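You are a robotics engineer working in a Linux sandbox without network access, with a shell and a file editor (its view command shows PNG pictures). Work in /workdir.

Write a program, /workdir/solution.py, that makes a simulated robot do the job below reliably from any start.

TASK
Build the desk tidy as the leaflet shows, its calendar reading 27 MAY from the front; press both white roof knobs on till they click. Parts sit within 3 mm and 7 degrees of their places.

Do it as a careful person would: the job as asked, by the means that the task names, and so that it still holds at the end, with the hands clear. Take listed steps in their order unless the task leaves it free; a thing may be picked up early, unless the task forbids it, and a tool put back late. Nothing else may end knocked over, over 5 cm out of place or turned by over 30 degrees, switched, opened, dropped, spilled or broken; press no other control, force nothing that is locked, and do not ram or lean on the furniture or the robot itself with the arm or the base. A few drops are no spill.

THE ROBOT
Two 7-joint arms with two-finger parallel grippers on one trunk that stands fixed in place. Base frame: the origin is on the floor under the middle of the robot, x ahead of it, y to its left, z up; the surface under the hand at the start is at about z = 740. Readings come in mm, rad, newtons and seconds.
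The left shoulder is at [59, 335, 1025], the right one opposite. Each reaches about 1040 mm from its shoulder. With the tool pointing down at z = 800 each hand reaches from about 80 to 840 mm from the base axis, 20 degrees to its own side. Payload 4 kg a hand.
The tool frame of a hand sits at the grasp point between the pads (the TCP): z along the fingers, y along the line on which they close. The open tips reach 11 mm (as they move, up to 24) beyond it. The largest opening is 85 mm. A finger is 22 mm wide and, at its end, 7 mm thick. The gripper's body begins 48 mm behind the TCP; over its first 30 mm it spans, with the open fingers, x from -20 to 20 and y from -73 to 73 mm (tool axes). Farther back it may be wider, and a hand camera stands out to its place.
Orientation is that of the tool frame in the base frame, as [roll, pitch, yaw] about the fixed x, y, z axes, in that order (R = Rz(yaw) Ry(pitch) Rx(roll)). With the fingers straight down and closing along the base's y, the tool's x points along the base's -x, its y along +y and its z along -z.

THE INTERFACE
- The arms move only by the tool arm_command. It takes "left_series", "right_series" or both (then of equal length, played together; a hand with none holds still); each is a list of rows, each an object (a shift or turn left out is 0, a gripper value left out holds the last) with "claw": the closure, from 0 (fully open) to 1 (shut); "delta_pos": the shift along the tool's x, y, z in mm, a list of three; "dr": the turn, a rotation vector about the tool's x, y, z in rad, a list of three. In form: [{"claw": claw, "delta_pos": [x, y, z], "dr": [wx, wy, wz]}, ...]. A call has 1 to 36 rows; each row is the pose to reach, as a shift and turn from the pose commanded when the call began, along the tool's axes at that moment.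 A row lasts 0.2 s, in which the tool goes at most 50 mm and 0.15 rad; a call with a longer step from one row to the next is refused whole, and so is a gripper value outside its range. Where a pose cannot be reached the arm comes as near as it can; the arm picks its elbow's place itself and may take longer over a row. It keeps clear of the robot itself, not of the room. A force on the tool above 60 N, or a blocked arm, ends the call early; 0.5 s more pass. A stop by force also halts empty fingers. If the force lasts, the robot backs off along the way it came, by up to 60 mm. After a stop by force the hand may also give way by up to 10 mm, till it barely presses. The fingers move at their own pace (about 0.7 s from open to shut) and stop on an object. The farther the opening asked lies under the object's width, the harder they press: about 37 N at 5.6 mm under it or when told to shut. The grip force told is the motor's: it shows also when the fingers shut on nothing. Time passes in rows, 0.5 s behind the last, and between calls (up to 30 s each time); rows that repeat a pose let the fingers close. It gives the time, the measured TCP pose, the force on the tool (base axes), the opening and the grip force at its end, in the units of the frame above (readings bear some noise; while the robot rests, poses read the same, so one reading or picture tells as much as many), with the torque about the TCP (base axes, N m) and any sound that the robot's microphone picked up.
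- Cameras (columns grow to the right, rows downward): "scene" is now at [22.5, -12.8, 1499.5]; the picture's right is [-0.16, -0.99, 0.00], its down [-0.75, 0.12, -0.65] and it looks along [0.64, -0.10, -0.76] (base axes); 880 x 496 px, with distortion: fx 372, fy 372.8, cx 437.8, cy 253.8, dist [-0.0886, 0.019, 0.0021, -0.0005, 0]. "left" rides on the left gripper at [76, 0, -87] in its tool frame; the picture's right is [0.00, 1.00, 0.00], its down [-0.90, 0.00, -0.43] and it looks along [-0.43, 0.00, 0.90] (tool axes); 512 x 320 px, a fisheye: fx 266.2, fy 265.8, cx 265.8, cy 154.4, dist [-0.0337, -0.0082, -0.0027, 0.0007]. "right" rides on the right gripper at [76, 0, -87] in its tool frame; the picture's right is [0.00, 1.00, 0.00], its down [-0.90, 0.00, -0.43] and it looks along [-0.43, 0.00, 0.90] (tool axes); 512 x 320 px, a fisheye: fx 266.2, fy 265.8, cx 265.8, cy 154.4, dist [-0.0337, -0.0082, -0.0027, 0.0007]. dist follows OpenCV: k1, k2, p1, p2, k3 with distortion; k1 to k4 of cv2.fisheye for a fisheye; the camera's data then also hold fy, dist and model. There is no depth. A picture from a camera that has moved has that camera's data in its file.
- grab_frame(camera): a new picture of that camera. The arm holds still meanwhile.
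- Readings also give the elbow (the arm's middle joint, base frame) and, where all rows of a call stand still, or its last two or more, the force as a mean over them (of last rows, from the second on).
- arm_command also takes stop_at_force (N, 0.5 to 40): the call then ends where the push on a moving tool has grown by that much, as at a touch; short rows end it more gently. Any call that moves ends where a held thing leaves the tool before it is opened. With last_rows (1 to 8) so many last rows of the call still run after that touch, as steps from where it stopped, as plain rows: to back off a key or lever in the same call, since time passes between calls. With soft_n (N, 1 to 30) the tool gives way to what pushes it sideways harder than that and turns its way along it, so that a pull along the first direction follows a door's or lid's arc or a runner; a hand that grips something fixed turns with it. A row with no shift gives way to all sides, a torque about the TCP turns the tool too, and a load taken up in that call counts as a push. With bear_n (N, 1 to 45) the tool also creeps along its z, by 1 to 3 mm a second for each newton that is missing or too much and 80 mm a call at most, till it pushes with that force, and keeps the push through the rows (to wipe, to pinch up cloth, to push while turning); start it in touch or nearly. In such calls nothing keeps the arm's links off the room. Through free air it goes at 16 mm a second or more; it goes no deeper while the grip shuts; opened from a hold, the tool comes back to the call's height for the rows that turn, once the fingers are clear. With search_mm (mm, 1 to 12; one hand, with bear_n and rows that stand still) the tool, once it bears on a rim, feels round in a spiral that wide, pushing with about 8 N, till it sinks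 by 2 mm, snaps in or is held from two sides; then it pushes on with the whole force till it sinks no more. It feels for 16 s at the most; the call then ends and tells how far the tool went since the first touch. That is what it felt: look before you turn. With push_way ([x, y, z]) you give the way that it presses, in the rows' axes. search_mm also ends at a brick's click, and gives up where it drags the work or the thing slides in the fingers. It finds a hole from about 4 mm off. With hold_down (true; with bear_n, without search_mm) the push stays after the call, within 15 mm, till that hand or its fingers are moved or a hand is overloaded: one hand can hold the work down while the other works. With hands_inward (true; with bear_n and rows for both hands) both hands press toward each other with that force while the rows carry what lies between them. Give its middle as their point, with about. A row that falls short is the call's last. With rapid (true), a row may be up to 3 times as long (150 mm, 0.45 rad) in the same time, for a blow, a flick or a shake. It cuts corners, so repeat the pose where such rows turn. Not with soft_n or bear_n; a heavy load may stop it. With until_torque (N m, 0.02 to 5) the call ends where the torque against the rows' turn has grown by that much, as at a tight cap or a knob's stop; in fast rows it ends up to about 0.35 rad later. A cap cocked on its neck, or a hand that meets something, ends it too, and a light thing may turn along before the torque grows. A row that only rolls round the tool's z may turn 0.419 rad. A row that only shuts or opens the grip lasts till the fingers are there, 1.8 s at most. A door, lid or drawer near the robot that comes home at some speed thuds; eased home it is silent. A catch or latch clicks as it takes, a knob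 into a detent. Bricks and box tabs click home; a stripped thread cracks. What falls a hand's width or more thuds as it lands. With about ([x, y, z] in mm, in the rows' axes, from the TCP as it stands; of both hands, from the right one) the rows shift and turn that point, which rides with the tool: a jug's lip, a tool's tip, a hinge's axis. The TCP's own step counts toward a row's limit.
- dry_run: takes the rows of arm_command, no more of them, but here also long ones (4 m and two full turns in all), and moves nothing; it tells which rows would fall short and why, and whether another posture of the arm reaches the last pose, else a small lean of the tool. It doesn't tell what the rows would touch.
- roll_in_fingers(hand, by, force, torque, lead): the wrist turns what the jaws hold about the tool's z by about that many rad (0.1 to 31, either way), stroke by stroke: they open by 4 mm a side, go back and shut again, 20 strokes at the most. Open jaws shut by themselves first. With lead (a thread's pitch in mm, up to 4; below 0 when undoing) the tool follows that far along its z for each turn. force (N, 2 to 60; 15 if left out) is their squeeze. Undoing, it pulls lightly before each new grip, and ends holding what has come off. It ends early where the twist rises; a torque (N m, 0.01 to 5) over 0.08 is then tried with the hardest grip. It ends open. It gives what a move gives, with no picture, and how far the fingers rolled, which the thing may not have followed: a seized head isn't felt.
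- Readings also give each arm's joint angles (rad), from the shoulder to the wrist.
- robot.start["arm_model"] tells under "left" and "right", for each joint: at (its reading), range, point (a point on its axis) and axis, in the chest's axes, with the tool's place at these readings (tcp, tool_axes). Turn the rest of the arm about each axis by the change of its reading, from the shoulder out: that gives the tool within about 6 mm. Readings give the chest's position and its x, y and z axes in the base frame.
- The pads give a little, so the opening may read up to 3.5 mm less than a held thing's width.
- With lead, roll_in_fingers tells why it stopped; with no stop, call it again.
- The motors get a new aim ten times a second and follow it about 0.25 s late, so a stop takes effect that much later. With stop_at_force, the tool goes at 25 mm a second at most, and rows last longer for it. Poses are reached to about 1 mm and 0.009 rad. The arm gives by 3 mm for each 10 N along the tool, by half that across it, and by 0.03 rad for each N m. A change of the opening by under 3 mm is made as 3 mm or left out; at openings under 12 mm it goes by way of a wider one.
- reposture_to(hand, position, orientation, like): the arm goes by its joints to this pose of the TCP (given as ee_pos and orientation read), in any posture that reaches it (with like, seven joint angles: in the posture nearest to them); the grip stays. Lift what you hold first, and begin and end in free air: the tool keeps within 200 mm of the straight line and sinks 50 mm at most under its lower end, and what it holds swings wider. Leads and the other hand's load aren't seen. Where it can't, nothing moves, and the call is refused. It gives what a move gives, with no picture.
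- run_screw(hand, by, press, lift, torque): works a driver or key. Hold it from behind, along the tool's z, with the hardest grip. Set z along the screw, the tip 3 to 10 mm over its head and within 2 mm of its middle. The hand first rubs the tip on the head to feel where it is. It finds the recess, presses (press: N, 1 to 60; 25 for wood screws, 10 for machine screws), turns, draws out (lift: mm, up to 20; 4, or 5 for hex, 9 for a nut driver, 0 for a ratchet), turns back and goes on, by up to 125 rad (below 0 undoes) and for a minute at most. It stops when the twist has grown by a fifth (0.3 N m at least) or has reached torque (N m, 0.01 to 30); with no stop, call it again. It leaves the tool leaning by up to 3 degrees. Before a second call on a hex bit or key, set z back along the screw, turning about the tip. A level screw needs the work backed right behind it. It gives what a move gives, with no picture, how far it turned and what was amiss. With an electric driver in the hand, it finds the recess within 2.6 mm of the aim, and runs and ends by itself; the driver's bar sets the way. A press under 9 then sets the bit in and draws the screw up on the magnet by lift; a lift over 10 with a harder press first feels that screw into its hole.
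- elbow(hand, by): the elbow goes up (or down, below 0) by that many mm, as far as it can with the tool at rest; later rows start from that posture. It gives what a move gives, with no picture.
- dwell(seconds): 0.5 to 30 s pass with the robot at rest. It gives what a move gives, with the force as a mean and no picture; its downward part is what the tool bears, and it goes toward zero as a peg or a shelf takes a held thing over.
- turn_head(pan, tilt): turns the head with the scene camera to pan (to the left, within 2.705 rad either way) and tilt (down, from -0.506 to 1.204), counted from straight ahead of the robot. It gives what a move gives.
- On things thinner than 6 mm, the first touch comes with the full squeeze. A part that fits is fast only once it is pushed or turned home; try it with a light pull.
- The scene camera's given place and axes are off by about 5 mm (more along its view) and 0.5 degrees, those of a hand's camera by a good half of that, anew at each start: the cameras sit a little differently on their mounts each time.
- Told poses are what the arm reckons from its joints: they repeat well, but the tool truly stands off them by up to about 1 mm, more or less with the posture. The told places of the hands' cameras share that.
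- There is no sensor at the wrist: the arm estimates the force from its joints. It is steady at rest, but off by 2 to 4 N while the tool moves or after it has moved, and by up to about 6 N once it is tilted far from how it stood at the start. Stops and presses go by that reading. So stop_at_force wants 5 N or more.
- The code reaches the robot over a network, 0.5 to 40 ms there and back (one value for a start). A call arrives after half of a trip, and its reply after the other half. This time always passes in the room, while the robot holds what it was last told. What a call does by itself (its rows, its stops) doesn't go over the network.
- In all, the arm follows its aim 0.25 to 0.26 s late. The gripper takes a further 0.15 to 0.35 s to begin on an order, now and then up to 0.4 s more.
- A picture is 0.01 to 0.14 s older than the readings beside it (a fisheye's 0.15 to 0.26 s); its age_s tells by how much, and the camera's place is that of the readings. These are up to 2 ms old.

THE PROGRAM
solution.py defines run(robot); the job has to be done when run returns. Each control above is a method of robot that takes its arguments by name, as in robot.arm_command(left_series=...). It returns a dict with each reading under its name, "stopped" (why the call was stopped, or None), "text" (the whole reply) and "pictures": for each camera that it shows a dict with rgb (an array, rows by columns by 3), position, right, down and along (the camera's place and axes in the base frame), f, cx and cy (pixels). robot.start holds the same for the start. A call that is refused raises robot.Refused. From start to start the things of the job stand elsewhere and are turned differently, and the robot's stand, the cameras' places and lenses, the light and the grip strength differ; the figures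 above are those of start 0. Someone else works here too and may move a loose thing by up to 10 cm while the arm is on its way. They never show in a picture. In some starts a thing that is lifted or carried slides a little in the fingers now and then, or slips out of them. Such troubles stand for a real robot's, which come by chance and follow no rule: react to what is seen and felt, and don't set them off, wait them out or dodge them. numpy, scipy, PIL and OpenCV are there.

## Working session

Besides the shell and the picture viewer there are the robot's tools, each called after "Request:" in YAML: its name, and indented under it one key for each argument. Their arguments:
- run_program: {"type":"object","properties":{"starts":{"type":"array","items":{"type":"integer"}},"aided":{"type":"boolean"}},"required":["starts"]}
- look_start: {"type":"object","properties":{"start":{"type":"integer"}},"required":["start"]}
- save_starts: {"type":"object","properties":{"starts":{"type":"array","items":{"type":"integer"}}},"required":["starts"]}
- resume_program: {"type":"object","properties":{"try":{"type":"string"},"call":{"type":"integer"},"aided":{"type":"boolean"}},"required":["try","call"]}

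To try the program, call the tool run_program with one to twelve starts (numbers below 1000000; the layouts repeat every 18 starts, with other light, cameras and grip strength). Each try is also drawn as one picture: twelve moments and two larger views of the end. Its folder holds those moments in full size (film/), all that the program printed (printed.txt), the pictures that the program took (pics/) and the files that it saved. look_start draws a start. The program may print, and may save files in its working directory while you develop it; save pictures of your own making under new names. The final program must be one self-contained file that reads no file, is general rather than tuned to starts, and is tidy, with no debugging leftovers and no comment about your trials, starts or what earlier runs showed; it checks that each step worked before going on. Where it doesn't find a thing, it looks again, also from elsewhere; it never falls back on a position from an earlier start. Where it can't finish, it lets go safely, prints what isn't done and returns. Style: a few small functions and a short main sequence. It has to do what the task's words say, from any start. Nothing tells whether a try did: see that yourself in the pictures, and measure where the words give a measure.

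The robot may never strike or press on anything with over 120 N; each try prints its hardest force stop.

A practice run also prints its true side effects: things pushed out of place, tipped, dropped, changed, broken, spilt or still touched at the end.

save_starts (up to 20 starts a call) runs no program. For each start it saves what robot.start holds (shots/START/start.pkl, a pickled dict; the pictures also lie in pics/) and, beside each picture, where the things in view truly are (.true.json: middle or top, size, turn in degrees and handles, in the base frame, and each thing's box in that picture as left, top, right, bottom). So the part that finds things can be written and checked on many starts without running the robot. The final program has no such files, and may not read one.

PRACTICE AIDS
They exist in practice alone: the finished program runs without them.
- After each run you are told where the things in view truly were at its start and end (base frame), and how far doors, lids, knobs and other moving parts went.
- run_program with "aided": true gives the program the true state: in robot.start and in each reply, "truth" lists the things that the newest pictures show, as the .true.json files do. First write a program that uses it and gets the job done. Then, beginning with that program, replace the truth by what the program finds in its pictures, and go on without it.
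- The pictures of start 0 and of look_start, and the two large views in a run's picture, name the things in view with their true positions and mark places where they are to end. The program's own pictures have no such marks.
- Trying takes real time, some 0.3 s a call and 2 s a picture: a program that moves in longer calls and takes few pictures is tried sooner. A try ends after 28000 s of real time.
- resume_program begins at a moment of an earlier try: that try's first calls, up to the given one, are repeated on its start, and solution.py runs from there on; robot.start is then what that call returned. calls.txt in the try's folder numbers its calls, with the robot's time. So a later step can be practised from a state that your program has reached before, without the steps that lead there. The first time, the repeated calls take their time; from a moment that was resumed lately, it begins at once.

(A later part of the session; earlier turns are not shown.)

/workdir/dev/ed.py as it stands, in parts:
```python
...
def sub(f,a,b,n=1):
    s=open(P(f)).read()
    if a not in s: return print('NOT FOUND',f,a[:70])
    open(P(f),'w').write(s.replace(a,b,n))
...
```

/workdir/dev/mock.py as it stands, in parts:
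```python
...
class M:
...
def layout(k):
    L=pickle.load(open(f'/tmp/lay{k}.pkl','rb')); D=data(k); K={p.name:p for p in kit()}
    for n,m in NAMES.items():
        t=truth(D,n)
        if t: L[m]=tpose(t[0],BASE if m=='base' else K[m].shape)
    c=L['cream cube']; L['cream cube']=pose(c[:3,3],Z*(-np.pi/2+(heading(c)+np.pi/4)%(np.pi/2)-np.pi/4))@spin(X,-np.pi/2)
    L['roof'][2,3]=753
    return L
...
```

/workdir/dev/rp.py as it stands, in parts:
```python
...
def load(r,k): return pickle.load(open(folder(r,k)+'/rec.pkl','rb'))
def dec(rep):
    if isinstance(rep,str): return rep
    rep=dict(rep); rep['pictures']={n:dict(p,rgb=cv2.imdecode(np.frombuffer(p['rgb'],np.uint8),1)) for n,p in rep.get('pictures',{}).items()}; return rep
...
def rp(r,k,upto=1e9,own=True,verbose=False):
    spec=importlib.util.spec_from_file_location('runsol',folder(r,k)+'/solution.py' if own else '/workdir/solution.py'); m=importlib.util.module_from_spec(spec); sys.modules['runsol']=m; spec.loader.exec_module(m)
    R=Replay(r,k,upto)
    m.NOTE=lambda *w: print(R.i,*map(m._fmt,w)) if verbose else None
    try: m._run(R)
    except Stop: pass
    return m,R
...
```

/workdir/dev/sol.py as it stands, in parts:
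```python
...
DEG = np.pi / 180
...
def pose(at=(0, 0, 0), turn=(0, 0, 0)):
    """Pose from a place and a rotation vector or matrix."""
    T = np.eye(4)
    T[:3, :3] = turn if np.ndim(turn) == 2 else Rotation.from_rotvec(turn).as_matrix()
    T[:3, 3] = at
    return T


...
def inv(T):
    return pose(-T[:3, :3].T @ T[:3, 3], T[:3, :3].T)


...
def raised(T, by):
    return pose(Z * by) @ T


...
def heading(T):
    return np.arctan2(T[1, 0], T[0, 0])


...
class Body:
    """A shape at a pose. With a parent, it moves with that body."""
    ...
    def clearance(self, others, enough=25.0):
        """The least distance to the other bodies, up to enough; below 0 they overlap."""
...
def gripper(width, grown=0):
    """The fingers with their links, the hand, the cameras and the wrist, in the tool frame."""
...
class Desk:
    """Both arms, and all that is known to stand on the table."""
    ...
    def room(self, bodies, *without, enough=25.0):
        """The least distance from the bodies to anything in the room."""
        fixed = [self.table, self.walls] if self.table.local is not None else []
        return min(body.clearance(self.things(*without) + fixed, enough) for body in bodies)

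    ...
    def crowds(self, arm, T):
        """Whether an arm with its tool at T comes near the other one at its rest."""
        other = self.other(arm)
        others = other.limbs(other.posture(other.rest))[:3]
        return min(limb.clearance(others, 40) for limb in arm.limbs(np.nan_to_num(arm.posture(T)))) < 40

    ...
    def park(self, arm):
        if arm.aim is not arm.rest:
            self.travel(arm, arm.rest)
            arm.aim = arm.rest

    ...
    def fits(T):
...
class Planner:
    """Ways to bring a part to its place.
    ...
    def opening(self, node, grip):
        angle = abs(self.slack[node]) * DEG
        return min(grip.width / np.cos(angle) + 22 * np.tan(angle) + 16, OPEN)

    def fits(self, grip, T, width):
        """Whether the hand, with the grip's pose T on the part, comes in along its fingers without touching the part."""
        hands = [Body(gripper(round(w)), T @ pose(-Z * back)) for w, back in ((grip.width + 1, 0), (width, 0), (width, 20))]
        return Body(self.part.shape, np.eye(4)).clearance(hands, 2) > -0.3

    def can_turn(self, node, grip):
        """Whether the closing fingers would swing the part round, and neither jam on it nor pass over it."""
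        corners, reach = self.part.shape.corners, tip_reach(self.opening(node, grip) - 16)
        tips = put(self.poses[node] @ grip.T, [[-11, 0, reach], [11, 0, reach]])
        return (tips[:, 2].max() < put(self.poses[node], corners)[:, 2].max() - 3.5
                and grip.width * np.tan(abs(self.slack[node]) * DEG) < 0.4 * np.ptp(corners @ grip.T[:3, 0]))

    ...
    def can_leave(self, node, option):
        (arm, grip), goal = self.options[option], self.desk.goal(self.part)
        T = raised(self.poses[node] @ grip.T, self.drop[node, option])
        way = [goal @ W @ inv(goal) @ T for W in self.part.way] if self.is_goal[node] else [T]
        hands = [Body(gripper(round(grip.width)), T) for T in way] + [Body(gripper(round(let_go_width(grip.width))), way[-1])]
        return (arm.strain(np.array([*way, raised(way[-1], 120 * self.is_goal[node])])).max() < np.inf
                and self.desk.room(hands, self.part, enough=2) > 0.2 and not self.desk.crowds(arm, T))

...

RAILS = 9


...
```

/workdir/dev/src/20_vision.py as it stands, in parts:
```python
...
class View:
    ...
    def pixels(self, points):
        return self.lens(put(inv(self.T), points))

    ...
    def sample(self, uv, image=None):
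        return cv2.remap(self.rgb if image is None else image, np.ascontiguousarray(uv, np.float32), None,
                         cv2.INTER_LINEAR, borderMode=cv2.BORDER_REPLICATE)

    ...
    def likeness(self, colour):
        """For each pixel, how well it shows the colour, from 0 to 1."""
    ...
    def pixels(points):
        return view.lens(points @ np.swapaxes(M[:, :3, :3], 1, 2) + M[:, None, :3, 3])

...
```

```bash
cd /workdir/dev; cat src/20_vision.py; cat rp.py
```

```text
# ---------------------------------------------------------------- seeing

# Each colour as log(r / g) and log(b / g) off grey, and its least and greatest brightness over the table's.
COLOURS = {"table": (-0.13, 0.09, 0.3, 9), "blue": (-0.42, 0.38, 0, 9), "green": (-0.34, -0.38, 0, 9),
           "teal": (-0.76, -0.06, 0, 9), "pink": (0.43, 0.15, 0, 9), "purple": (0.25, 0.5, 0, 9),
           "wood": (0.15, -0.29, 0, 9), "cream": (0.08, -0.2, 0, 9), "yellow": (0.18, -0.75, 0, 9),
           "orange": (0.5, -0.55, 0, 9), "white": (0, -0.02, 0, 9), "paper": (0.02, -0.05, 0.55, 9),
           "dark": (-0.02, 0.03, 0, 0.85)}


class Camera(Body):
    """What a camera's views share: the small error of its mount, and how it shows grey and the table."""

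    def __init__(self):
        super().__init__(None, np.eye(4))
        self.grey, self.bright = None, None


def picture_pose(picture):
    u, _, vt = np.linalg.svd(np.c_[picture["right"], picture["down"], picture["along"]])
    return pose(picture["position"], u @ vt)


class View:
    """A picture with the camera's pose and lens, and the robot's hands and their loads that stand in it."""

    def __init__(self, picture, told, camera, hands=(), loads=()):
        self.told, self.camera, self.hands, self.loads = told, camera, hands, loads
        self.focal = np.array([picture["f"], picture.get("fy", picture["f"])])
        self.centre = np.array([picture["cx"], picture["cy"]])
        self.dist = np.asarray(picture.get("dist", np.zeros(5)), float)
        self.fisheye = picture.get("model") == "fisheye"
        self.rgb = cv2.GaussianBlur(picture["rgb"].astype(np.float32), (0, 0), 0.6)
        self.logs, self.maps = np.log(self.rgb + 4), {}
        self.top = np.log(np.maximum(np.percentile(self.rgb, 99.8, axis=(0, 1)), 0.8 * max(self.rgb.max(), 245)) + 4)
        if camera.grey is None:
            self.balance()

    @property
    def T(self):
        return self.told @ self.camera.T

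    @property
    def eye(self):
        return self.T[:3, 3]

    def seen_from(self, frame):
        """The same view with all poses given in another frame, for looking at the hands' loads."""
        view = copy.copy(self)
        view.told, view.loads = inv(frame) @ self.told, ()
        view.hands = [Body(hand.shape, inv(frame) @ hand.T) for hand in self.hands]
        return view

    def lens(self, q):
        """Pixels of points in the camera's own frame."""
        xy, z, k = q[..., :2], q[..., 2:], self.dist
        if self.fisheye:
            r = np.linalg.norm(xy, axis=-1, keepdims=True) + 1e-9
            t = np.minimum(np.arctan2(r, z), 1.4)
            xy = xy / r * t * np.polyval([*k[3::-1], 1], t * t)
        else:
            xy = np.clip(xy / np.maximum(z, 1e-3), -2, 2)
            r2 = (xy ** 2).sum(-1, keepdims=True)
            xy = xy * (np.polyval([k[4], k[1], k[0], 1], r2) + 2 * xy @ k[[3, 2], None]) + r2 * k[[3, 2]]
        return xy * self.focal + self.centre

    def pixels(self, points):
        return self.lens(put(inv(self.T), points))

    def slope(self, points):
        """Pixels per mm along the base's axes, as (n, 2, 3)."""
        uv = self.pixels(points[..., None, :] + np.r_[AXES, -AXES] / 2)
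        return np.swapaxes(uv[..., :3, :] - uv[..., 3:, :], -1, -2)

    def sees(self, points, bodies=()):
        uv = self.pixels(points)
        ok = (uv > 4).all(1) & (uv < np.array(self.rgb.shape[1::-1]) - 5).all(1)
        if self.fisheye:
            ok &= np.linalg.norm(uv - self.centre, axis=1) < 245
        for body in [*self.hands, *self.loads, *bodies]:
            ok[ok] = ~body.hides(points[ok], self.eye)
        return ok

    def sample(self, uv, image=None):
        return cv2.remap(self.rgb if image is None else image, np.ascontiguousarray(uv, np.float32), None,
                         cv2.INTER_LINEAR, borderMode=cv2.BORDER_REPLICATE)

    def balance(self):
        """Learns the camera's colour cast from the bluer part of the table, where it is not overexposed."""
        spots = np.mgrid[340:800:10, -350:400:10, TABLE_TOP:TABLE_TOP + 1].reshape(3, -1).T
        logs = self.sample(self.pixels(spots[self.sees(spots)])[None], self.logs)[0]
        blue = logs[:, 2] - logs[:, 0]
        self.camera.bright = np.median(logs[blue >= np.percentile(blue, 60)])
        blue[(logs > self.top - 0.05).any(1)] = -9
        table = np.median(logs[blue >= np.percentile(blue, 70)], axis=0)
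        self.camera.grey = table[[0, 2]] - table[1] - [-0.15, 0.11]

    def likeness(self, colour):
        """For each pixel, how well it shows the colour, from 0 to 1."""
        if colour not in self.maps:
            *hue, least, most = COLOURS[colour]
            tint = np.insert(hue + self.camera.grey, 1, 0)
            top = self.top + (0 if colour in ("wood", "cream") else 9)
            k = (tint - top).argmin()
            hue, seen = (logs[..., [0, 2]] - logs[..., [1]] - self.camera.grey
                         for logs in (np.minimum(self.logs[..., [k]] + tint - tint[k], top), self.logs))
            size = np.linalg.norm(hue, axis=-1, keepdims=True) + 1e-6
            depth = np.clip((seen * hue).sum(-1, keepdims=True) / size ** 2, 0.7, 1.4)
            like = np.exp(-((seen - depth * hue) ** 2 / (0.085 + 0.1 * size) ** 2).sum(-1))
            like *= np.clip((top[k] - self.logs[..., k]) / 0.06, 0, 1)
            light = np.exp(self.logs.mean(-1) - self.camera.bright)
            like *= (light > least) & (light < most)
            if colour == "white":
                around = cv2.medianBlur(self.rgb[..., 0].astype(np.uint8), 91 if self.fisheye else 21)
                like *= np.clip((self.logs[..., 0] - np.log(around + 4.0) - 0.03) / 0.12, 0, 1)
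            self.maps[colour] = like.astype(np.float32)
        return self.maps[colour]

    def cover(self, bodies, rim=0.0, colours=None):
        """The pixels that the bodies cover, or only their boxes of some colours."""
        mask = np.zeros(self.rgb.shape[:2], np.float32)
        for body in bodies:
            for box, colour in zip(body.shape.boxes + np.tile([-rim, rim], 3), body.shape.colours):
                q = put(inv(self.T) @ body.T, np.vstack([p for p, _ in box_lines(box, 50)]))
                q = q[q[:, 2] > 0.2 * np.linalg.norm(q, axis=1)]
                if len(q) and (colours is None or colour in colours):
                    cv2.fillConvexPoly(mask, cv2.convexHull(self.lens(q).round().astype(np.int32)), 1)
        return mask

    def unexplained(self, colour, known):
        """For each pixel, how well it shows the colour where none of the known bodies accounts for that."""
        alike = [c for c in COLOURS if np.hypot(*np.subtract(COLOURS[c], COLOURS[colour])[:2]) < 0.33]
        covered = self.cover(known, 1.5 if self.fisheye else 5, {*alike} - {"table", "dark"})
        return np.minimum(2 * self.likeness(colour), 1) * (1 - covered) * (1 - self.cover(known, 20, ["paper"]))

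    def grain(self, blur):
        """Edge strength and direction about each pixel, as a vector at twice the edge's angle."""
        if blur not in self.maps:
            gx, gy = (cv2.Sobel(self.rgb, cv2.CV_32F, i, 1 - i) / 4 for i in (1, 0))
            twice = np.dstack([(gy * gy - gx * gx).sum(-1), -2 * (gx * gy).sum(-1)])
            floor = (10 + 0.1 * self.rgb.mean(-1, keepdims=True)) ** 2
            twice /= np.linalg.norm(twice, axis=-1, keepdims=True) + floor
            self.maps[blur] = cv2.GaussianBlur(twice, (0, 0), blur)
        return self.maps[blur]

    def edge_points(self, body, bodies):
        """The body's edge points that are in sight, in its own frame."""
        edges = body.shape.outline(put(inv(body.T), self.eye))
        return edges[self.sees(put(body.T, edges[:, :3]), bodies)]

    def face_points(self, body, bodies):
        """The body's surface points that face the camera in plain sight, and their colours."""
        faces, colours = body.shape.faces
        points, normals = put(body.T, faces[:, :3]), faces[:, 3:] @ body.T[:3, :3].T
        ok = ((self.eye - points) * normals).sum(1) > 0.3 * np.linalg.norm(self.eye - points, axis=1)
        ok[ok] = self.sees(points[ok], bodies)
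        return points[ok], colours[ok]

    def traces(self, T, edges):
        """Edge points in the base frame, with their slopes and their directions in the picture."""
        points = put(T, edges[:, :3])
        slope = self.slope(points)
        tangent = np.einsum("nij,nj->ni", slope, edges[:, 3:] @ T[:3, :3].T)
        return points, slope, tangent / (np.linalg.norm(tangent, axis=1, keepdims=True) + 1e-9)

    def nearest_edges(self, uv, tangent, reach):
        """Offsets across each edge point to the likeliest picture edge, and their strength (0 to 1)."""
        t = np.arange(-reach - 1.5, reach + 1.6, 0.5)
        line = uv[:, None] + t[:, None] * (tangent[:, ::-1] * [-1, 1])[:, None]
        profile = sum(self.sample(line + s * tangent[:, None]) for s in (-1.5, -0.5, 0.5, 1.5)) / 4
        step = np.linalg.norm(profile[:, 3:] - profile[:, :-3], axis=2)
        t = t[1:-2] + 0.25
        a, b, c = step[:, :-2], step[:, 1:-1], step[:, 2:]
        floor = 4 + 0.04 * profile.mean((1, 2))[:, None]
        strength = np.where((b > a) & (b >= c) & (b > floor), b / (b + 3 * floor), 0)
        best = (strength * np.exp(-(t[1:-1] / reach) ** 2)).argmax(1)
        a, b, c, strength = (v[np.arange(len(uv)), best] for v in (a, b, c, strength))
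        return t[1:-1][best] + 0.25 * (a - c) / np.minimum(a - 2 * b + c, -1e-6), strength


def motion_terms(across, points, T):
    """Pixels per shift and turn of the frame T, along its own axes."""
    g = across @ T[:3, :3]
    return np.c_[g, np.cross(put(inv(T), points), g)]


def fit(views, bodies, free, others=(), reaches=(5, 4, 3, 2, 1.5, 1.5)):
    """Moves bodies and camera mounts till the models' edges lie on those in the pictures.

    free maps each of them to its leeway (three shifts, three turns); others only hide things.
    Returns for each body which of its edge points in sight lie on a picture edge.
    """
    index = {thing: slice(6 * i, 6 * i + 6) for i, thing in enumerate(free)}
    first = {thing: thing.local for thing in free}
    prior = 1 / np.concatenate([np.broadcast_to(s, 6) for s in free.values()]) ** 2
    for k, reach in enumerate(reaches):
        if k % 3 == 0:
            shown = {(v, b): v.edge_points(b, [*bodies, *others]) for v in views for b in bodies}
        A, y, strengths, agree = [np.zeros((0, len(prior)))], [[]], [[]], {b: [[]] for b in bodies}
        for (view, body), edges in shown.items():
            if len(edges):
                points, slope, tangent = view.traces(body.T, edges)
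                offset, strength = view.nearest_edges(view.pixels(points), tangent, reach)
                across = np.einsum("ni,nij->nj", tangent[:, ::-1] * [-1, 1], slope)
                rows = np.zeros((len(points), len(prior)))
                for thing in {body, body.parent} & set(free):
                    rows[:, index[thing]] = motion_terms(across, points, thing.T)
                if view.camera in free:
                    rows[:, index[view.camera]] = -motion_terms(across, points, view.T)
                A.append(rows), y.append(offset), strengths.append(strength)
                agree[body].append((strength > 0) & (np.abs(offset) < 0.8))
        A, y, strengths = np.vstack(A), np.concatenate(y), np.concatenate(strengths)
        drift = np.concatenate([twist(inv(first[thing]) @ thing.local) for thing in free])
        step = np.zeros(len(prior))
        for scale in (reach, reach / 2, reach / 4, reach / 4):
            w = 4 * strengths / (1 + ((y - A @ step) / scale) ** 2) ** 2
            step = np.linalg.solve(A.T * w @ A + np.diag(prior), A.T @ (w * y) - prior * drift)
        for thing, i in index.items():
            thing.local = thing.local @ pose(step[i][:3], step[i][3:])
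    return [np.concatenate(agree[body]) for body in bodies]


def share(agreements):
    """The share of edge points that lie on a picture edge; a handful of points counts for little."""
    points = np.concatenate(agreements)
    return points.sum() / max(len(points), 12)


def match(view, bodies, shifts=np.zeros((1, 3)), others=(), blur=1.0):
    """How well the bodies, shifted by each of the shifts, agree with the picture's colours and edges."""
    def under(points, slope, image):
        return view.sample(view.pixels(points)[:, None] + np.swapaxes(slope @ shifts.T, 1, 2), image)

    hues, lines = [np.zeros((2, len(shifts)))], [np.zeros((4, len(shifts)))]
    for body in bodies:
        points, colours = view.face_points(body, [*bodies, *others])
        for colour in set(colours):
            some = points[colours == colour][::1 + len(points) // 100]
            hues.append(under(some, view.slope(some), view.likeness(colour)))
        edges = view.edge_points(body, [*bodies, *others])
        if len(edges):
            points, slope, t = view.traces(body.T, edges[::1 + len(edges) // 120])
            twice = np.c_[t[:, 0] ** 2 - t[:, 1] ** 2, 2 * t[:, 0] * t[:, 1]]
            lines.append(np.maximum(np.einsum("nsk,nk->ns", under(points, slope, view.grain(blur)), twice), 0))
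    return np.vstack(hues).mean(0) * np.vstack(lines).mean(0)


def search(view, bodies, starts, span, others=()):
    """Slides the first body, with its children, about each start pose; gives (score, pose), best first."""
    root, kept, found = bodies[0], bodies[0].local, []
    size = max(2 * np.linalg.norm(starts[0][:3, 3] - view.eye) / view.focal[0], span / 8)
    n = int(span / size + 0.01)
    shifts = size * np.mgrid[-n:n + 1, -n:n + 1, 0:1].reshape(3, -1).T
    for T in starts:
        root.T = T
        scores = match(view, bodies, shifts, others, blur=1.0 if span < 8 * size else 2.0)
        found.append((scores.max(), pose(shifts[scores.argmax()]) @ T))
    root.local = kept
    return sorted(found, key=lambda f: -f[0])


def blobs(view, like, shape, rest, table):
    """Places on the table, as (score, place), where a map of the picture shows a patch like a shape at any heading."""
    cell, corners = 3, put(rest, shape.corners)
    level = corners[:, 2].mean()
    grid = np.moveaxis(np.mgrid[-400:400:cell, -600:600:cell, 0:1][..., 0], 0, -1) + [*table.T[:2, 3], level]
    behind = view.eye + (grid - view.eye) * (view.eye[2] - TABLE_TOP) / (view.eye[2] - level)
    seen = view.sees(grid.reshape(-1, 3)).reshape(grid.shape[:2])
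    seen &= (np.abs(put(inv(table.T), behind)[..., :2]) < TABLE.hi[:2] - 12).all(-1)
    flat, best = view.sample(view.pixels(grid), like) * seen, -np.inf
    slant = np.average(grid, (0, 1), flat + 1e-9 * seen + 1e-15) - view.eye
    for turn in np.arange(0, np.pi, np.pi / 18):
        p = put(spin(Z, turn), corners - corners.mean(0))
        p = (p - p[:, 2:] * np.clip(slant / slant[2], -1.5, 1.5))[:, 1::-1] / cell
        half = int(np.abs(p).max()) + 5
        inner = np.zeros((2 * half + 1, 2 * half + 1))
        cv2.fillConvexPoly(inner, cv2.convexHull((p + half).round().astype(np.int32)), 1)
        rim = cv2.dilate(inner, np.ones((7, 7))) - inner
        best = np.maximum(best, cv2.filter2D(flat, -1, inner / inner.sum() - 0.7 * rim / rim.sum()))
    peaks = np.argwhere((best == cv2.dilate(best, np.ones((13, 13)))) & (best > 0.02))
    return sorted(((best[i, j], grid[i, j]) for i, j in peaks), key=lambda peak: -peak[0])


def evidence(view, shape, table, known):
    """For each of a shape's colours a map: 1 where it shows unexplained, -1 where it lacks and nothing may hide it."""
    standing = [*view.hands, *(body for body in known if body.shape.colours[0] != "dark")]
    over_table, plain = np.pad(view.cover([table], 25)[1:-1, 1:-1], 1), 1 - view.cover(standing)
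    return [over_table * (view.unexplained(colour, known) - plain * np.maximum(1 - 2 * view.likeness(colour), 0))
            for colour in np.unique(shape.faces[1])]


def aspect_match(view, maps, grain, shape, poses, near):
    """How much of the maps the shape covers at each pose, and how well its edges run along the picture's."""
    def pixels(points):
        return view.lens(points @ np.swapaxes(M[:, :3, :3], 1, 2) + M[:, None, :3, 3])

    M = inv(view.T) @ poses
    eyes = -np.einsum("nji,nj->ni", M[:, :3, :3], M[:, :3, 3]) - shape.middle
    points, colours, areas, edges = (table[(eyes @ SIGHTS.T).argmax(1)] for table in shape.aspects)
    uv, nearness = pixels(points), np.minimum(((view.eye - near) ** 2).sum() / (eyes ** 2).sum(1), 1.5)
    score = sum(view.sample(uv, layer) * (colours == i) for i, layer in enumerate(maps)).mean(1) * areas * nearness
    if grain is not None:
        uv = pixels(edges[..., :3])
        twice = np.exp(2j * np.angle((pixels(edges[..., :3] + edges[..., 3:]) - uv) @ [1, 1j]))
        score += 3 * np.maximum((view.sample(uv, grain) @ [1, -1j] * twice).real, 0).mean(1) * np.clip(score, 0, 0.6)
    return score


def jostled(poses, about, shift, angle, random):
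    """The poses, each shifted and turned at random about one of its own points."""
    moves, sizes = np.tile(np.eye(4), (len(poses), 1, 1)), random.uniform(0.2, 1, (len(poses), 1))
    moves[:, :3, :3] = Rotation.from_rotvec(random.normal(0, angle, (len(poses), 3)) * sizes).as_matrix()
    moves[:, :3, 3] = random.normal(0, shift, (len(poses), 3)) * sizes
    return poses @ pose(about) @ moves @ pose(-about)


def locate(views, shape, near, table, known):
    """Poses of any tilt near a place in which a shape fills the unexplained patches of its colours, best first."""
    def scores(poses, size):
        each = [aspect_match(view, [cv2.GaussianBlur(layer, (0, 0), 1 + 3 * size) for layer in layers],
                             view.grain(0.6 + 6 * size) if size < 0.5 else None, shape, poses, near)
                for view, layers in zip(views, maps)]
        lowest = (poses[:, 2, :3] @ shape.box_corners.T).min(1) + poses[:, 2, 3] - TABLE_TOP
        astray = np.maximum(abs(lowest - 52) - 53, np.linalg.norm(poses[:, :3] @ [*shape.middle, 1] - near, axis=1) - 120)
        return (np.mean(each, 0) + np.min(each, 0)) / 2 - 0.05 * np.maximum(astray, 0)

    random, maps = np.random.default_rng(0), [evidence(view, shape, table, known) for view in views]
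    poses = jostled(np.tile(pose(near + 15 * Z - shape.middle), (8000, 1, 1)), shape.middle, 45, 9, random)
    poses, angle = poses[np.argsort(-scores(poses, 1))], min(40 / shape.size.max(), 0.7)
    for count, size in (200, 1), (80, 0.5), (40, 0.35), (0, 0.3), (25, 0.2), (15, 0.08):
        poses = poses[:count] if count else np.array([T @ S for T in poses[:8] for S in [np.eye(4), *shape.flips[0]]])
        for _ in range(7):
            tries = np.r_[poses, jostled(np.tile(poses, (15, 1, 1)), shape.middle, 14 * size, angle * size, random)]
            values = scores(tries, size).reshape(16, -1)
            poses = tries.reshape(16, -1, 4, 4)[values.argmax(0), np.arange(len(poses))][np.argsort(-values.max(0))]
    NOTE("locate", values.max())
    distinct = [T for i, T in enumerate(poses) if all(misfit(T, U) > 8 for U in poses[:i])]
    return distinct[:4] if values.max() > 0.12 else []


def hue_share(views, body, others):
    """How well the body's faces show their colours in the views, from 0 to 1."""
    found = [np.zeros(2)]
    for view in views:
        points, colours = view.face_points(body, [body, *others])
        found += [view.sample(view.pixels(points[colours == c])[None], view.likeness(c))[0] for c in set(colours)]
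    return np.concatenate(found).mean()


def legibility(views, body, prints, others):
    """How well the marks on the body's faces agree with the prints, each (pose of the face, bitmap)."""
    total = 0.0
    for view, (face, marks) in itertools.product(views, prints):
        T, (h, w) = body.T @ face, marks.shape
        facing = T[:3, 2] @ unit(view.eye - T[:3, 3])
        row, column = np.mgrid[:h, :w]
        points = put(T, np.dstack([column - (w - 1) / 2, (h - 1) / 2 - row, 0 * row]) / 2)
        if facing > 0.3 and view.sees(points[::h - 1, ::w - 1].reshape(-1, 3), others).all():
            ink = cv2.morphologyEx(view.sample(view.pixels(points), view.logs).mean(-1), cv2.MORPH_BLACKHAT, np.ones((15, 15)))
            total += facing * (cv2.matchTemplate(ink, marks[2:-2, 2:-2], cv2.TM_CCOEFF_NORMED).max() ** 3 - 0.3)
    return total


def hole_in(views, centre):
    """The direction in which a knob's hole shows as a dark spot; straight down if it does not show."""
    ways = Rotation.from_euler("ZY", np.c_[np.arange(900) * 2.4, np.arccos(np.linspace(-0.7, 1, 900))])
    spots = np.stack([ways.apply(p) for p in [7.3 * Z, *ring(6.9 * Z, Z, 4.5, 8)[:, :3]]], 1)
    total = np.zeros(len(spots))
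    for view in views:
        facing = spots @ unit(view.eye - centre) / KNOB.radius
        shade = view.sample(view.pixels(centre + spots), view.logs).mean(-1)
        depth = np.where(facing[:, 1:] > 0.45, shade[:, 1:], 9).min(1) - shade[:, 0]
        total += np.where((facing[:, 0] > 0.4) & view.sees(centre + spots[:, 0]), depth - 0.1, 0)
    NOTE("hole", total.max(), unit(spots[total.argmax(), 0]))
    return unit(spots[total.argmax(), 0]) if total.max() > 0.6 else -Z


# replay of a recorded run: rp(run, start, upto) -> module, locals of the innermost frames
import sys, pickle, importlib.util, glob, cv2, numpy as np, io, types, os
sys.path.insert(0,'/workdir/dev')
np.set_printoptions(precision=2,suppress=True,linewidth=200)
class Refused(Exception): pass
class Stop(BaseException): pass
def folder(r,k): return f'/workdir/runs/{r:03d}_start{k}'
def load(r,k): return pickle.load(open(folder(r,k)+'/rec.pkl','rb'))
def dec(rep):
    if isinstance(rep,str): return rep
    rep=dict(rep); rep['pictures']={n:dict(p,rgb=cv2.imdecode(np.frombuffer(p['rgb'],np.uint8),1)) for n,p in rep.get('pictures',{}).items()}; return rep
class Replay:
    Refused=Refused
    def __init__(s,r,k,upto):
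        s.start,s.rec=load(r,k); s.i=0; s.upto=upto
    def __getattr__(s,name):
        def call(**kw):
            if s.i>=s.upto or s.i>=len(s.rec):
                f=sys._getframe(1); s.frames={}
                while f: s.frames.setdefault(f.f_code.co_name,dict(f.f_locals)); f=f.f_back
                s.next=(name,kw); raise Stop
            n,k0,rep=s.rec[s.i]; s.i+=1
            assert n==name,(s.i,n,name)
            if isinstance(rep,str): raise Refused(rep)
            return dec(rep)
        return call
def rp(r,k,upto=1e9,own=True,verbose=False):
    spec=importlib.util.spec_from_file_location('runsol',folder(r,k)+'/solution.py' if own else '/workdir/solution.py'); m=importlib.util.module_from_spec(spec); sys.modules['runsol']=m; spec.loader.exec_module(m)
    R=Replay(r,k,upto)
    m.NOTE=lambda *w: print(R.i,*map(m._fmt,w)) if verbose else None
    try: m._run(R)
    except Stop: pass
    return m,R
def module(path,name='runsol'):
    spec=importlib.util.spec_from_file_location(name,path); m=importlib.util.module_from_spec(spec); sys.modules[name]=m; spec.loader.exec_module(m); return m
def at(r,k,name,upto=1e9,own=True,verbose=False):
    """the desk as it was when that part's turn came"""
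    m=module(folder(r,k)+'/solution.py' if own else '/workdir/solution.py'); R=Replay(r,k,upto)
    states,old=pickle.load(open(folder(r,k)+'/states.pkl','rb')); n,state=states[name]
    last=[c[2] for c in R.rec[:n] if not isinstance(c[2],str) and 'left_ee_pos' in c[2]][-1]
    fake=types.SimpleNamespace(dwell=lambda seconds:last)
    d=m._restore(fake,state,old[1] if old else R.start); d.robot=R; R.i=n
    for a in d.arms: a.robot=R
    m.NOTE=lambda *w: print(R.i,*map(m._fmt,w)) if verbose else None
    return m,R,d
def go(m,d,name):
    try: m._install(d,d.parts[name])
    except Stop: pass
    except m.Trouble as e: print('Trouble',e)
def pic(r,k,i,rec={}):
    if (r,k) not in rec: rec[r,k]=load(r,k)[1]
    return list(dec(rec[r,k][i][2])['pictures'].values())[0]
def calls(r,k,a,b,thing='zzz'):
    for i,(n,kw,rep) in list(enumerate(load(r,k)[1]))[a:b]:
        if isinstance(rep,str): print(i,n,'REFUSED',rep,kw); continue
        h=kw.get('hand') or kw.get('camera') or ([x[:-7] for x in kw if x.endswith('_series')] or [''])[0]
        s=''
        if h in('left','right') and h+'_ee_pos' in rep: s='%s %s w%.1f F%s'%(np.array(rep[h+'_ee_pos']),np.degrees(rep[h+'_orientation']).round(1),rep[h+'_grip_width'],np.array(rep[h+'_contact_force']))
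        print(i,n,h,len(kw.get(h+'_series',[])) or '',s,(rep.get('stopped') or '')[:14],*[(t['centre'],t['yaw'],t.get('tilt')) for t in rep.get('truth',[]) if thing in t['name']],rep.get('time_s',''))
if __name__=='__main__':
    calls(*map(int,sys.argv[1:5]),*sys.argv[5:])
```

```bash
cd /workdir/dev; rm -f /tmp/a.png; cat > /tmp/k1.py <<'E'
import sys; sys.path.insert(0,'/workdir/dev')
from rp import *
ims=[]
for r,k,a,b in ((18,31,156,165),(18,30,109,116)):
    rec=load(r,k)[1]
    for i in range(a,b):
        if rec[i][0]=='grab_frame':
            p=list(dec(rec[i][2])['pictures'].values())[0]
            ims.append(p['rgb'][...,::-1].copy()); print(k,i)
while len(ims)%2: ims.append(ims[0]*0)
cv2.imwrite('/tmp/a.png',np.vstack([np.hstack(ims[i:i+2]) for i in range(0,len(ims),2)]))
E
python3 /tmp/k1.py
```

```text
31 160
31 163
30 111
30 114
```

View /tmp/a.png

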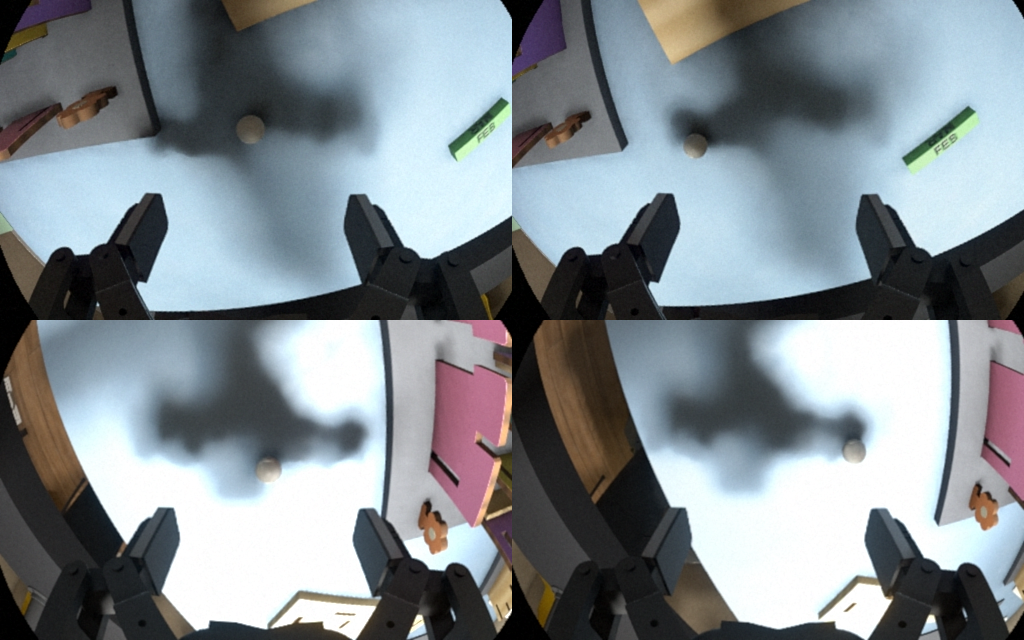

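```bash
cd /workdir/dev; cat ed.py; cat mock.py | head -120
```

```text
def P(f): return f if f[0]=='/' else '/workdir/dev/'+('src/' if f[0].isdigit() else '')+f
def sub(f,a,b,n=1):
    s=open(P(f)).read()
    if a not in s: return print('NOT FOUND',f,a[:70])
    open(P(f),'w').write(s.replace(a,b,n))
def between(f,a,b,new):
    s=open(P(f)).read()
    if a not in s or (b and b not in s[s.index(a):]): return print('NOT FOUND',f,a[:70])
    i=s.index(a); j=s.index(b,i) if b else len(s); open(P(f),'w').write(s[:i]+new+s[j:])
# kinematic mock: perfect vision, checks planning and travel
from t10 import *
import sol, traceback
class Refused(Exception): pass
class M:
    Refused=Refused
    def __init__(s,k):
        s.start=R(k).start; s.st=dict(s.start); s.t=0; s.n=0; s.desk=None
    def setT(s,h,T):
        s.st[h+'_ee_pos']=T[:3,3]; s.st[h+'_orientation']=Rotation.from_matrix(T[:3,:3]).as_euler('xyz'); a=s.desk.arms[HANDS.index(h)]; q=a.posture(T)
        if np.isnan(q).any(): print('   UNREACHABLE',h,T[:3,3].round(),[f.name for f in traceback.extract_stack()[-6:-2]])
        else: s.st[h+'_joint angles']=q*a.signs
    def out(s): s.n+=1; return dict(s.st,stopped=None,text='')
    def reposture_to(s,hand,position,orientation,like):
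        s.t+=.8+abs(np.array(like)-s.st[hand+'_joint angles']).max()/.32
        s.setT(hand,pose(position,Rotation.from_euler('xyz',orientation).as_matrix())); return s.out()
    def arm_command(s,**kw):
        h=[h for h in HANDS if h+'_series' in kw][0]; rows=kw[h+'_series']; a=s.desk.arms[HANDS.index(h)]; s.t+=.5+.2*len(rows)
        s.setT(h,a.aim@pose(rows[-1]['delta_pos'],rows[-1].get('dr',(0,0,0))))
        if 'claw' in rows[-1]: s.st[h+'_grip_width']=85*(1-rows[-1]['claw']) or W[0]; s.t+=.7
        return s.out()
    def dwell(s,seconds): s.t+=seconds; return s.out()
W=[0]; DBG={}
def go(k,lay,verbose):
    m=M(k); d=Desk(m); m.desk=d
    sol.NOTE=lambda *w: print('  ',*[('%.1f'%x if isinstance(x,float) else x) for x in w]) if w[0] in verbose and (w[0]!='plan' or not w[8] or w[4] or max(w[10])>20) else None
    for a in d.arms: d.park(a)
    for n,T in lay.items(): (d.parts[n] if n in d.parts else getattr(d,n)).local=T
    for n in [*RACKED,'back wall']: d.parts[n].home=d.parts[n].T
    Desk.look=lambda s,a: (m.dwell(.5),None)[1]
    def sv(desk,arm):
        w=desk.other(arm)
        if arm.held:
            if w.aim is w.rest: print('   NO WATCHER',arm.held.name)
            elif 'watch' in verbose:
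                e=(w.T@w.mount)[:3,3]-arm.held.middle; print('   watch',arm.held.name,'d %.0f'%np.linalg.norm(e),'face %.2f'%abs(unit(e)@arm.T[:3,1]),'up %.2f'%unit(e)[2])
        return []
    sol.side_views=sv
    sol.recognise=sol.settle=sol.read_prints=lambda *a: True
    sol.measure_tidy=lambda *a:1; sol.measure_held=lambda *a:None; sol.fit=lambda *a:[np.ones(30)]
    sol.search=lambda view,bodies,starts,*a:[(1,bodies[0].T)]
    th=sol.take_hold
    def t(arm,S,T,o,w): W[0]=w; r=th(arm,S,T,o,w); W[0]=0; return r
    sol.take_hold=t
    try:
        for p in d.parts.values():
            t0=time.time(); install(d,p)
            if p.shape is BACK_WALL: persist(d,'base',lambda:bring_round(d),5)
            if 'time' in verbose: print('  ',p.name,'sim %.0f cpu %.1f'%(m.t,time.time()-t0))
        print(k,'OK sim %.0f calls %d'%(m.t,m.n))
    except Trouble as e: print(k,'FAIL',p.name,e,[f.name+str(f.lineno) for f in traceback.extract_tb(e.__traceback__)][2:]); DBG.update(d=d,e=e)
    sol.take_hold=th
def layout(k):
    L=pickle.load(open(f'/tmp/lay{k}.pkl','rb')); D=data(k); K={p.name:p for p in kit()}
    for n,m in NAMES.items():
        t=truth(D,n)
        if t: L[m]=tpose(t[0],BASE if m=='base' else K[m].shape)
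    c=L['cream cube']; L['cream cube']=pose(c[:3,3],Z*(-np.pi/2+(heading(c)+np.pi/4)%(np.pi/2)-np.pi/4))@spin(X,-np.pi/2)
    L['roof'][2,3]=753
    return L
if __name__=='__main__':
    for k in map(int,sys.argv[2:]): go(k,layout(k),sys.argv[1].split(','))
```

```bash
cd /workdir/dev; python3 - <<'E'
from ed import *
sub('20_vision.py','''                like *= np.clip((self.logs[..., 0] - np.log(around + 4.0) - 0.03) / 0.12, 0, 1)
''','''                like *= np.clip((self.logs[..., 0] - np.log(around + 4.0) - 0.03) / 0.12, 0, 1)
                like = np.maximum(like, 0.6 * self.fisheye * self.likeness("shaded white"))
''')
sub('20_vision.py','''           "dark": (-0.02, 0.03, 0, 0.85)}''','''           "shaded white": (0.14, -0.2, 0, 1.1), "dark": (-0.02, 0.03, 0, 0.85)}''')
sub('70_job.py','RAILS = 9\n','RAILS = 6\n')
sub('mock.py',"    sol.measure_tidy=lambda","    sol.hole_in=lambda *a:-Z\n    sol.measure_tidy=lambda")
E
./build.sh tail.py; cat > /tmp/k2.py <<'E'
import sys; sys.path.insert(0,'/workdir/dev')
from rp import *
import sol
from sol import *
for r,k,ii,P in ((18,31,(160,163),[519.1,226.4,747.3]),(18,30,(111,114),[476.87,239.09,747.3])):
    m,R=rp(r,k,ii[1]+1)
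    d=R.frames['find']['desk']
    for v in R.frames['find']['views']:
        uv=v.pixels(np.array([P])); l=v.sample(uv[None],v.logs)[0,0]
        print(k,uv.round(),l[[0,2]]-l[1]-v.camera.grey,np.exp(l.mean()-v.camera.bright))
E
timeout 250 python3 /tmp/k2.py; ls /tmp/lay*.pkl
```

```text
31 [[250. 129.]] [ 0.12 -0.14] 0.4693031
31 [[183. 145.]] [ 0.06 -0.13] 0.5180632
30 [[268. 149.]] [ 0.01 -0.04] 0.7880288
30 [[342. 131.]] [-0.02 -0.01] 0.8518437
/tmp/lay0.pkl
/tmp/lay1.pkl
/tmp/lay11.pkl
/tmp/lay2.pkl
/tmp/lay3.pkl
/tmp/lay4.pkl
/tmp/lay5.pkl
/tmp/lay6.pkl
/tmp/lay7.pkl
/tmp/lay8.pkl
/tmp/lay9.pkl
```

```bash
cd /workdir/dev; python3 - <<'E'
from ed import *
sub('20_vision.py','"shaded white": (0.14, -0.2, 0, 1.1)','"shaded white": (0.12, -0.16, 0, 1.1)')
E
./build.sh tail.py; (timeout 280 python3 mock.py MISHAP 0 1 2 > /tmp/m1.txt 2>&1 &  timeout 280 python3 mock.py MISHAP 3 4 5 > /tmp/m2.txt 2>&1; wait); cat /tmp/m1.txt /tmp/m2.txt | cut -c1-200; python3 -m pyflakes sol.py 2>/dev/null | head
```

```text
   MISHAP there is no way to grip it
roof: there is no way to grip it
   MISHAP there is no way to grip it
roof: there is no way to grip it
   MISHAP there is no way to grip it
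roof: there is no way to grip it
   MISHAP there is no way to grip it
roof: there is no way to grip it
   MISHAP there is no way to grip it
roof: there is no way to grip it
   MISHAP there is no way to grip it
roof: there is no way to grip it
   MISHAP there is no way to grip it
roof: there is no way to grip it
   MISHAP there is no way to grip it
roof: there is no way to grip it
   MISHAP there is no way to grip it
roof: there is no way to grip it
   MISHAP there is no way to grip it
roof: there is no way to grip it
   MISHAP there is no way to grip it
roof: there is no way to grip it
   MISHAP there is no way to grip it
roof: there is no way to grip it
0 FAIL roof the roof would not go in its place []
   NO WATCHER pink cube
   NO WATCHER left knob
   NO WATCHER right knob
1 OK sim 1218 calls 677
   NO WATCHER cream cube
   MISHAP there is no way to grip it
roof: there is no way to grip it
   MISHAP there is no way to grip it
roof: there is no way to grip it
   MISHAP there is no way to grip it
roof: there is no way to grip it
   MISHAP there is no way to grip it
roof: there is no way to grip it
   MISHAP there is no way to grip it
roof: there is no way to grip it
   MISHAP there is no way to grip it
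roof: there is no way to grip it
   MISHAP there is no way to grip it
roof: there is no way to grip it
   MISHAP there is no way to grip it
roof: there is no way to grip it
   MISHAP there is no way to grip it
roof: there is no way to grip it
   MISHAP there is no way to grip it
roof: there is no way to grip it
   MISHAP there is no way to grip it
roof: there is no way to grip it
   MISHAP there is no way to grip it
roof: there is no way to grip it
2 FAIL roof the roof would not go in its place []
   NO WATCHER cream cube
   NO WATCHER left knob
   NO WATCHER right knob
3 OK sim 1226 calls 675
   MISHAP there is no way to grip it
roof: there is no way to grip it
   MISHAP there is no way to grip it
roof: there is no way to grip it
   MISHAP there is no way to grip it
roof: there is no way to grip it
   MISHAP there is no way to grip it
roof: there is no way to grip it
   MISHAP there is no way to grip it
roof: there is no way to grip it
   MISHAP there is no way to grip it
roof: there is no way to grip it
   MISHAP there is no way to grip it
roof: there is no way to grip it
   MISHAP there is no way to grip it
roof: there is no way to grip it
   MISHAP there is no way to grip it
roof: there is no way to grip it
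   MISHAP there is no way to grip it
roof: there is no way to grip it
   MISHAP there is no way to grip it
roof: there is no way to grip it
   MISHAP there is no way to grip it
roof: there is no way to grip it
4 FAIL roof the roof would not go in its place []
   NO WATCHER left knob
   NO WATCHER right knob
5 OK sim 1287 calls 708
```

```bash
cd /workdir/dev; cat > /tmp/k3.py <<'E'
import sys; sys.path.insert(0,'/workdir/dev')
from mock import *
import mock
for k in (0,2,4):
    lay=layout(k); m=M(k); d=Desk(m); m.desk=d
    for a in d.arms: d.park(a)
    for n,T in lay.items(): (d.parts[n] if n in d.parts else getattr(d,n)).local=T
    d.base.T=pose([480,10,753],-Z*np.pi/2)
    for n,p in d.parts.items():
        if n=='roof': break
        p.parent,p.seat,p.local=d.base,p.place,p.place
    p=d.parts['roof']; print(k,p.middle,heading(p.T)/DEG, [ (inv(p.T)@d.parts[n].T)[:3,3].round() for n in ('left knob','right knob')])
    w=Planner(d,p); nh=len(p.holds); ng=len(p.grips)
    print(' finite takes',[(w.take[i]<np.inf).sum() for i in range(5)],'leaves',[(w.leave[i]<np.inf).sum() for i in (5,6)])
    for i in range(5):
        for o in np.argsort(w.take[i])[:4]:
            if w.take[i,o]<np.inf:
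                arm,g=w.options[o]; T,width=w.poses[i]@g.T,w.opening(i,g)
                hands=[Body(gripper(round(width)),raised(T,r)) for r in (0,12,25,50)]
                print('  ',w.slack[i],arm.name,o%ng<nh,round(g.width),'tilt %.0f'%np.degrees(np.arccos(-T[2,2])),'cost %.1f'%w.take[i,o],w.can_turn(i,g),w.fits(g,g.T,width),'%.1f %.1f'%(Body(p.shape,p.T).clearance(hands,2),d.room(hands,p,enough=2)),d.crowds(arm,T))
    print(' leaves ok',[[int(w.can_leave(i,o)) for o in range(len(w.options)) if w.leave[i,o]<np.inf] for i in (5,6)])
E
python3 /tmp/k3.py
```

```text
0 [ 798.95 -281.8   756.  ] 89.74781407594837 [array([-155.,  256.,   -7.]), array([ -55., -143.,   -6.])]
 finite takes [np.int64(0), np.int64(10), np.int64(32), np.int64(39), np.int64(34)] leaves [np.int64(32), np.int64(32)]
   15.0 right True 58 tilt 30 cost 13.8 False True 2.0 2.0 False
   15.0 right True 58 tilt 30 cost 13.9 False True 2.0 2.0 False
   15.0 right False 58 tilt 35 cost 15.6 False True 2.0 2.0 False
   15.0 right False 58 tilt 35 cost 15.8 False True 2.0 2.0 False
   -15.0 right True 58 tilt 30 cost 9.0 False True 2.0 2.0 False
   -15.0 right True 58 tilt 30 cost 9.1 False True 2.0 2.0 False
   -15.0 right True 58 tilt 15 cost 9.9 False True 2.0 2.0 False
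   -15.0 right True 58 tilt 15 cost 10.1 False True 2.0 2.0 False
   30.0 right True 58 tilt 30 cost 13.6 False True 2.0 2.0 False
   30.0 right True 58 tilt 30 cost 13.8 False True 2.0 2.0 False
   30.0 right True 58 tilt 15 cost 13.9 False True 2.0 2.0 False
   30.0 right True 58 tilt 15 cost 14.0 False True 2.0 2.0 False
   -30.0 right True 58 tilt 15 cost 13.1 False True 2.0 2.0 False
   -30.0 right True 58 tilt 30 cost 13.6 False True 2.0 2.0 False
   -30.0 right True 58 tilt 15 cost 13.7 False True 2.0 2.0 False
   -30.0 right True 58 tilt 30 cost 13.8 False True 2.0 2.0 False
 leaves ok [[1, 1, 1, 1, 1, 1, 1, 1, 1, 1, 1, 1, 1, 1, 1, 1, 1, 1, 1, 1, 1, 1, 1, 1, 1, 1, 1, 1, 1, 1, 1, 1], [1, 1, 1, 1, 1, 1, 1, 1, 1, 1, 1, 1, 1, 1, 1, 1, 1, 1, 1, 1, 1, 1, 1, 1, 1, 1, 1, 1, 1, 1, 1, 1]]
2 [ 791.6  -277.37  756.  ] -90.2985451184596 [array([261., -85.,  -6.]), array([125.,  81.,  -7.])]
 finite takes [np.int64(0), np.int64(23), np.int64(34), np.int64(41), np.int64(34)] leaves [np.int64(32), np.int64(32)]
   15.0 right True 58 tilt 30 cost 10.6 False True 2.0 2.0 False
   15.0 right True 58 tilt 30 cost 10.8 False True 2.0 2.0 False
   15.0 right False 58 tilt 35 cost 12.3 False True 2.0 2.0 False
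   15.0 right False 58 tilt 35 cost 12.5 False True 2.0 2.0 False
   -15.0 right True 58 tilt 30 cost 8.6 False True 2.0 2.0 False
   -15.0 right True 58 tilt 30 cost 8.7 False True 2.0 2.0 False
   -15.0 right True 58 tilt 15 cost 9.1 False True 2.0 2.0 False
   -15.0 right True 58 tilt 15 cost 9.3 False True 2.0 2.0 False
   30.0 right True 58 tilt 15 cost 13.4 False True 2.0 2.0 False
   30.0 right True 58 tilt 15 cost 13.4 False True 2.0 2.0 False
   30.0 right True 58 tilt 30 cost 13.6 False True 2.0 2.0 False
   30.0 right True 58 tilt 30 cost 13.8 False True 2.0 2.0 False
   -30.0 right True 58 tilt 15 cost 12.9 False True 2.0 2.0 False
   -30.0 right True 58 tilt 15 cost 13.5 False True 2.0 2.0 False
   -30.0 right True 58 tilt 30 cost 13.6 False True 2.0 2.0 False
   -30.0 right True 58 tilt 30 cost 13.8 False True 2.0 2.0 False
 leaves ok [[1, 1, 1, 1, 1, 1, 1, 1, 1, 1, 1, 1, 1, 1, 1, 1, 1, 1, 1, 1, 1, 1, 1, 1, 1, 1, 1, 1, 1, 1, 1, 1], [1, 1, 1, 1, 1, 1, 1, 1, 1, 1, 1, 1, 1, 1, 1, 1, 1, 1, 1, 1, 1, 1, 1, 1, 1, 1, 1, 1, 1, 1, 1, 1]]
4 [ 798.29 -234.83  756.  ] 90.16363097177874 [array([-172.,  279.,   -7.]), array([121., -16.,  -6.])]
 finite takes [np.int64(0), np.int64(4), np.int64(32), np.int64(46), np.int64(34)] leaves [np.int64(32), np.int64(32)]
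   15.0 left False 58 tilt 55 cost 12.9 False True 2.0 2.0 False
   15.0 left False 58 tilt 55 cost 14.9 False True 2.0 2.0 False
   15.0 left False 58 tilt 45 cost 17.9 False True 2.0 2.0 False
   15.0 left False 58 tilt 45 cost 18.5 False True 2.0 2.0 False
   -15.0 right True 58 tilt 30 cost 8.7 False True 2.0 2.0 False
   -15.0 right True 58 tilt 30 cost 8.8 False True 2.0 2.0 False
   -15.0 right True 58 tilt 15 cost 9.8 False True 2.0 2.0 False
   -15.0 right True 58 tilt 15 cost 10.1 False True 2.0 2.0 False
   30.0 right True 58 tilt 30 cost 13.6 False True 2.0 2.0 False
   30.0 right True 58 tilt 30 cost 13.8 False True 2.0 2.0 False
   30.0 right True 58 tilt 15 cost 14.8 False True 2.0 2.0 False
   30.0 right True 58 tilt 15 cost 14.8 False True 2.0 2.0 False
   -30.0 right True 58 tilt 15 cost 13.1 False True 2.0 2.0 False
   -30.0 right True 58 tilt 30 cost 13.6 False True 2.0 2.0 False
   -30.0 right True 58 tilt 30 cost 13.8 False True 2.0 2.0 False
   -30.0 right True 58 tilt 15 cost 13.8 False True 2.0 2.0 False
 leaves ok [[1, 1, 1, 1, 1, 1, 1, 1, 1, 1, 1, 1, 1, 1, 1, 1, 1, 1, 1, 1, 1, 1, 1, 1, 1, 1, 1, 1, 1, 1, 1, 1], [1, 1, 1, 1, 1, 1, 1, 1, 1, 1, 1, 1, 1, 1, 1, 1, 1, 1, 1, 1, 1, 1, 1, 1, 1, 1, 1, 1, 1, 1, 1, 1]]
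```

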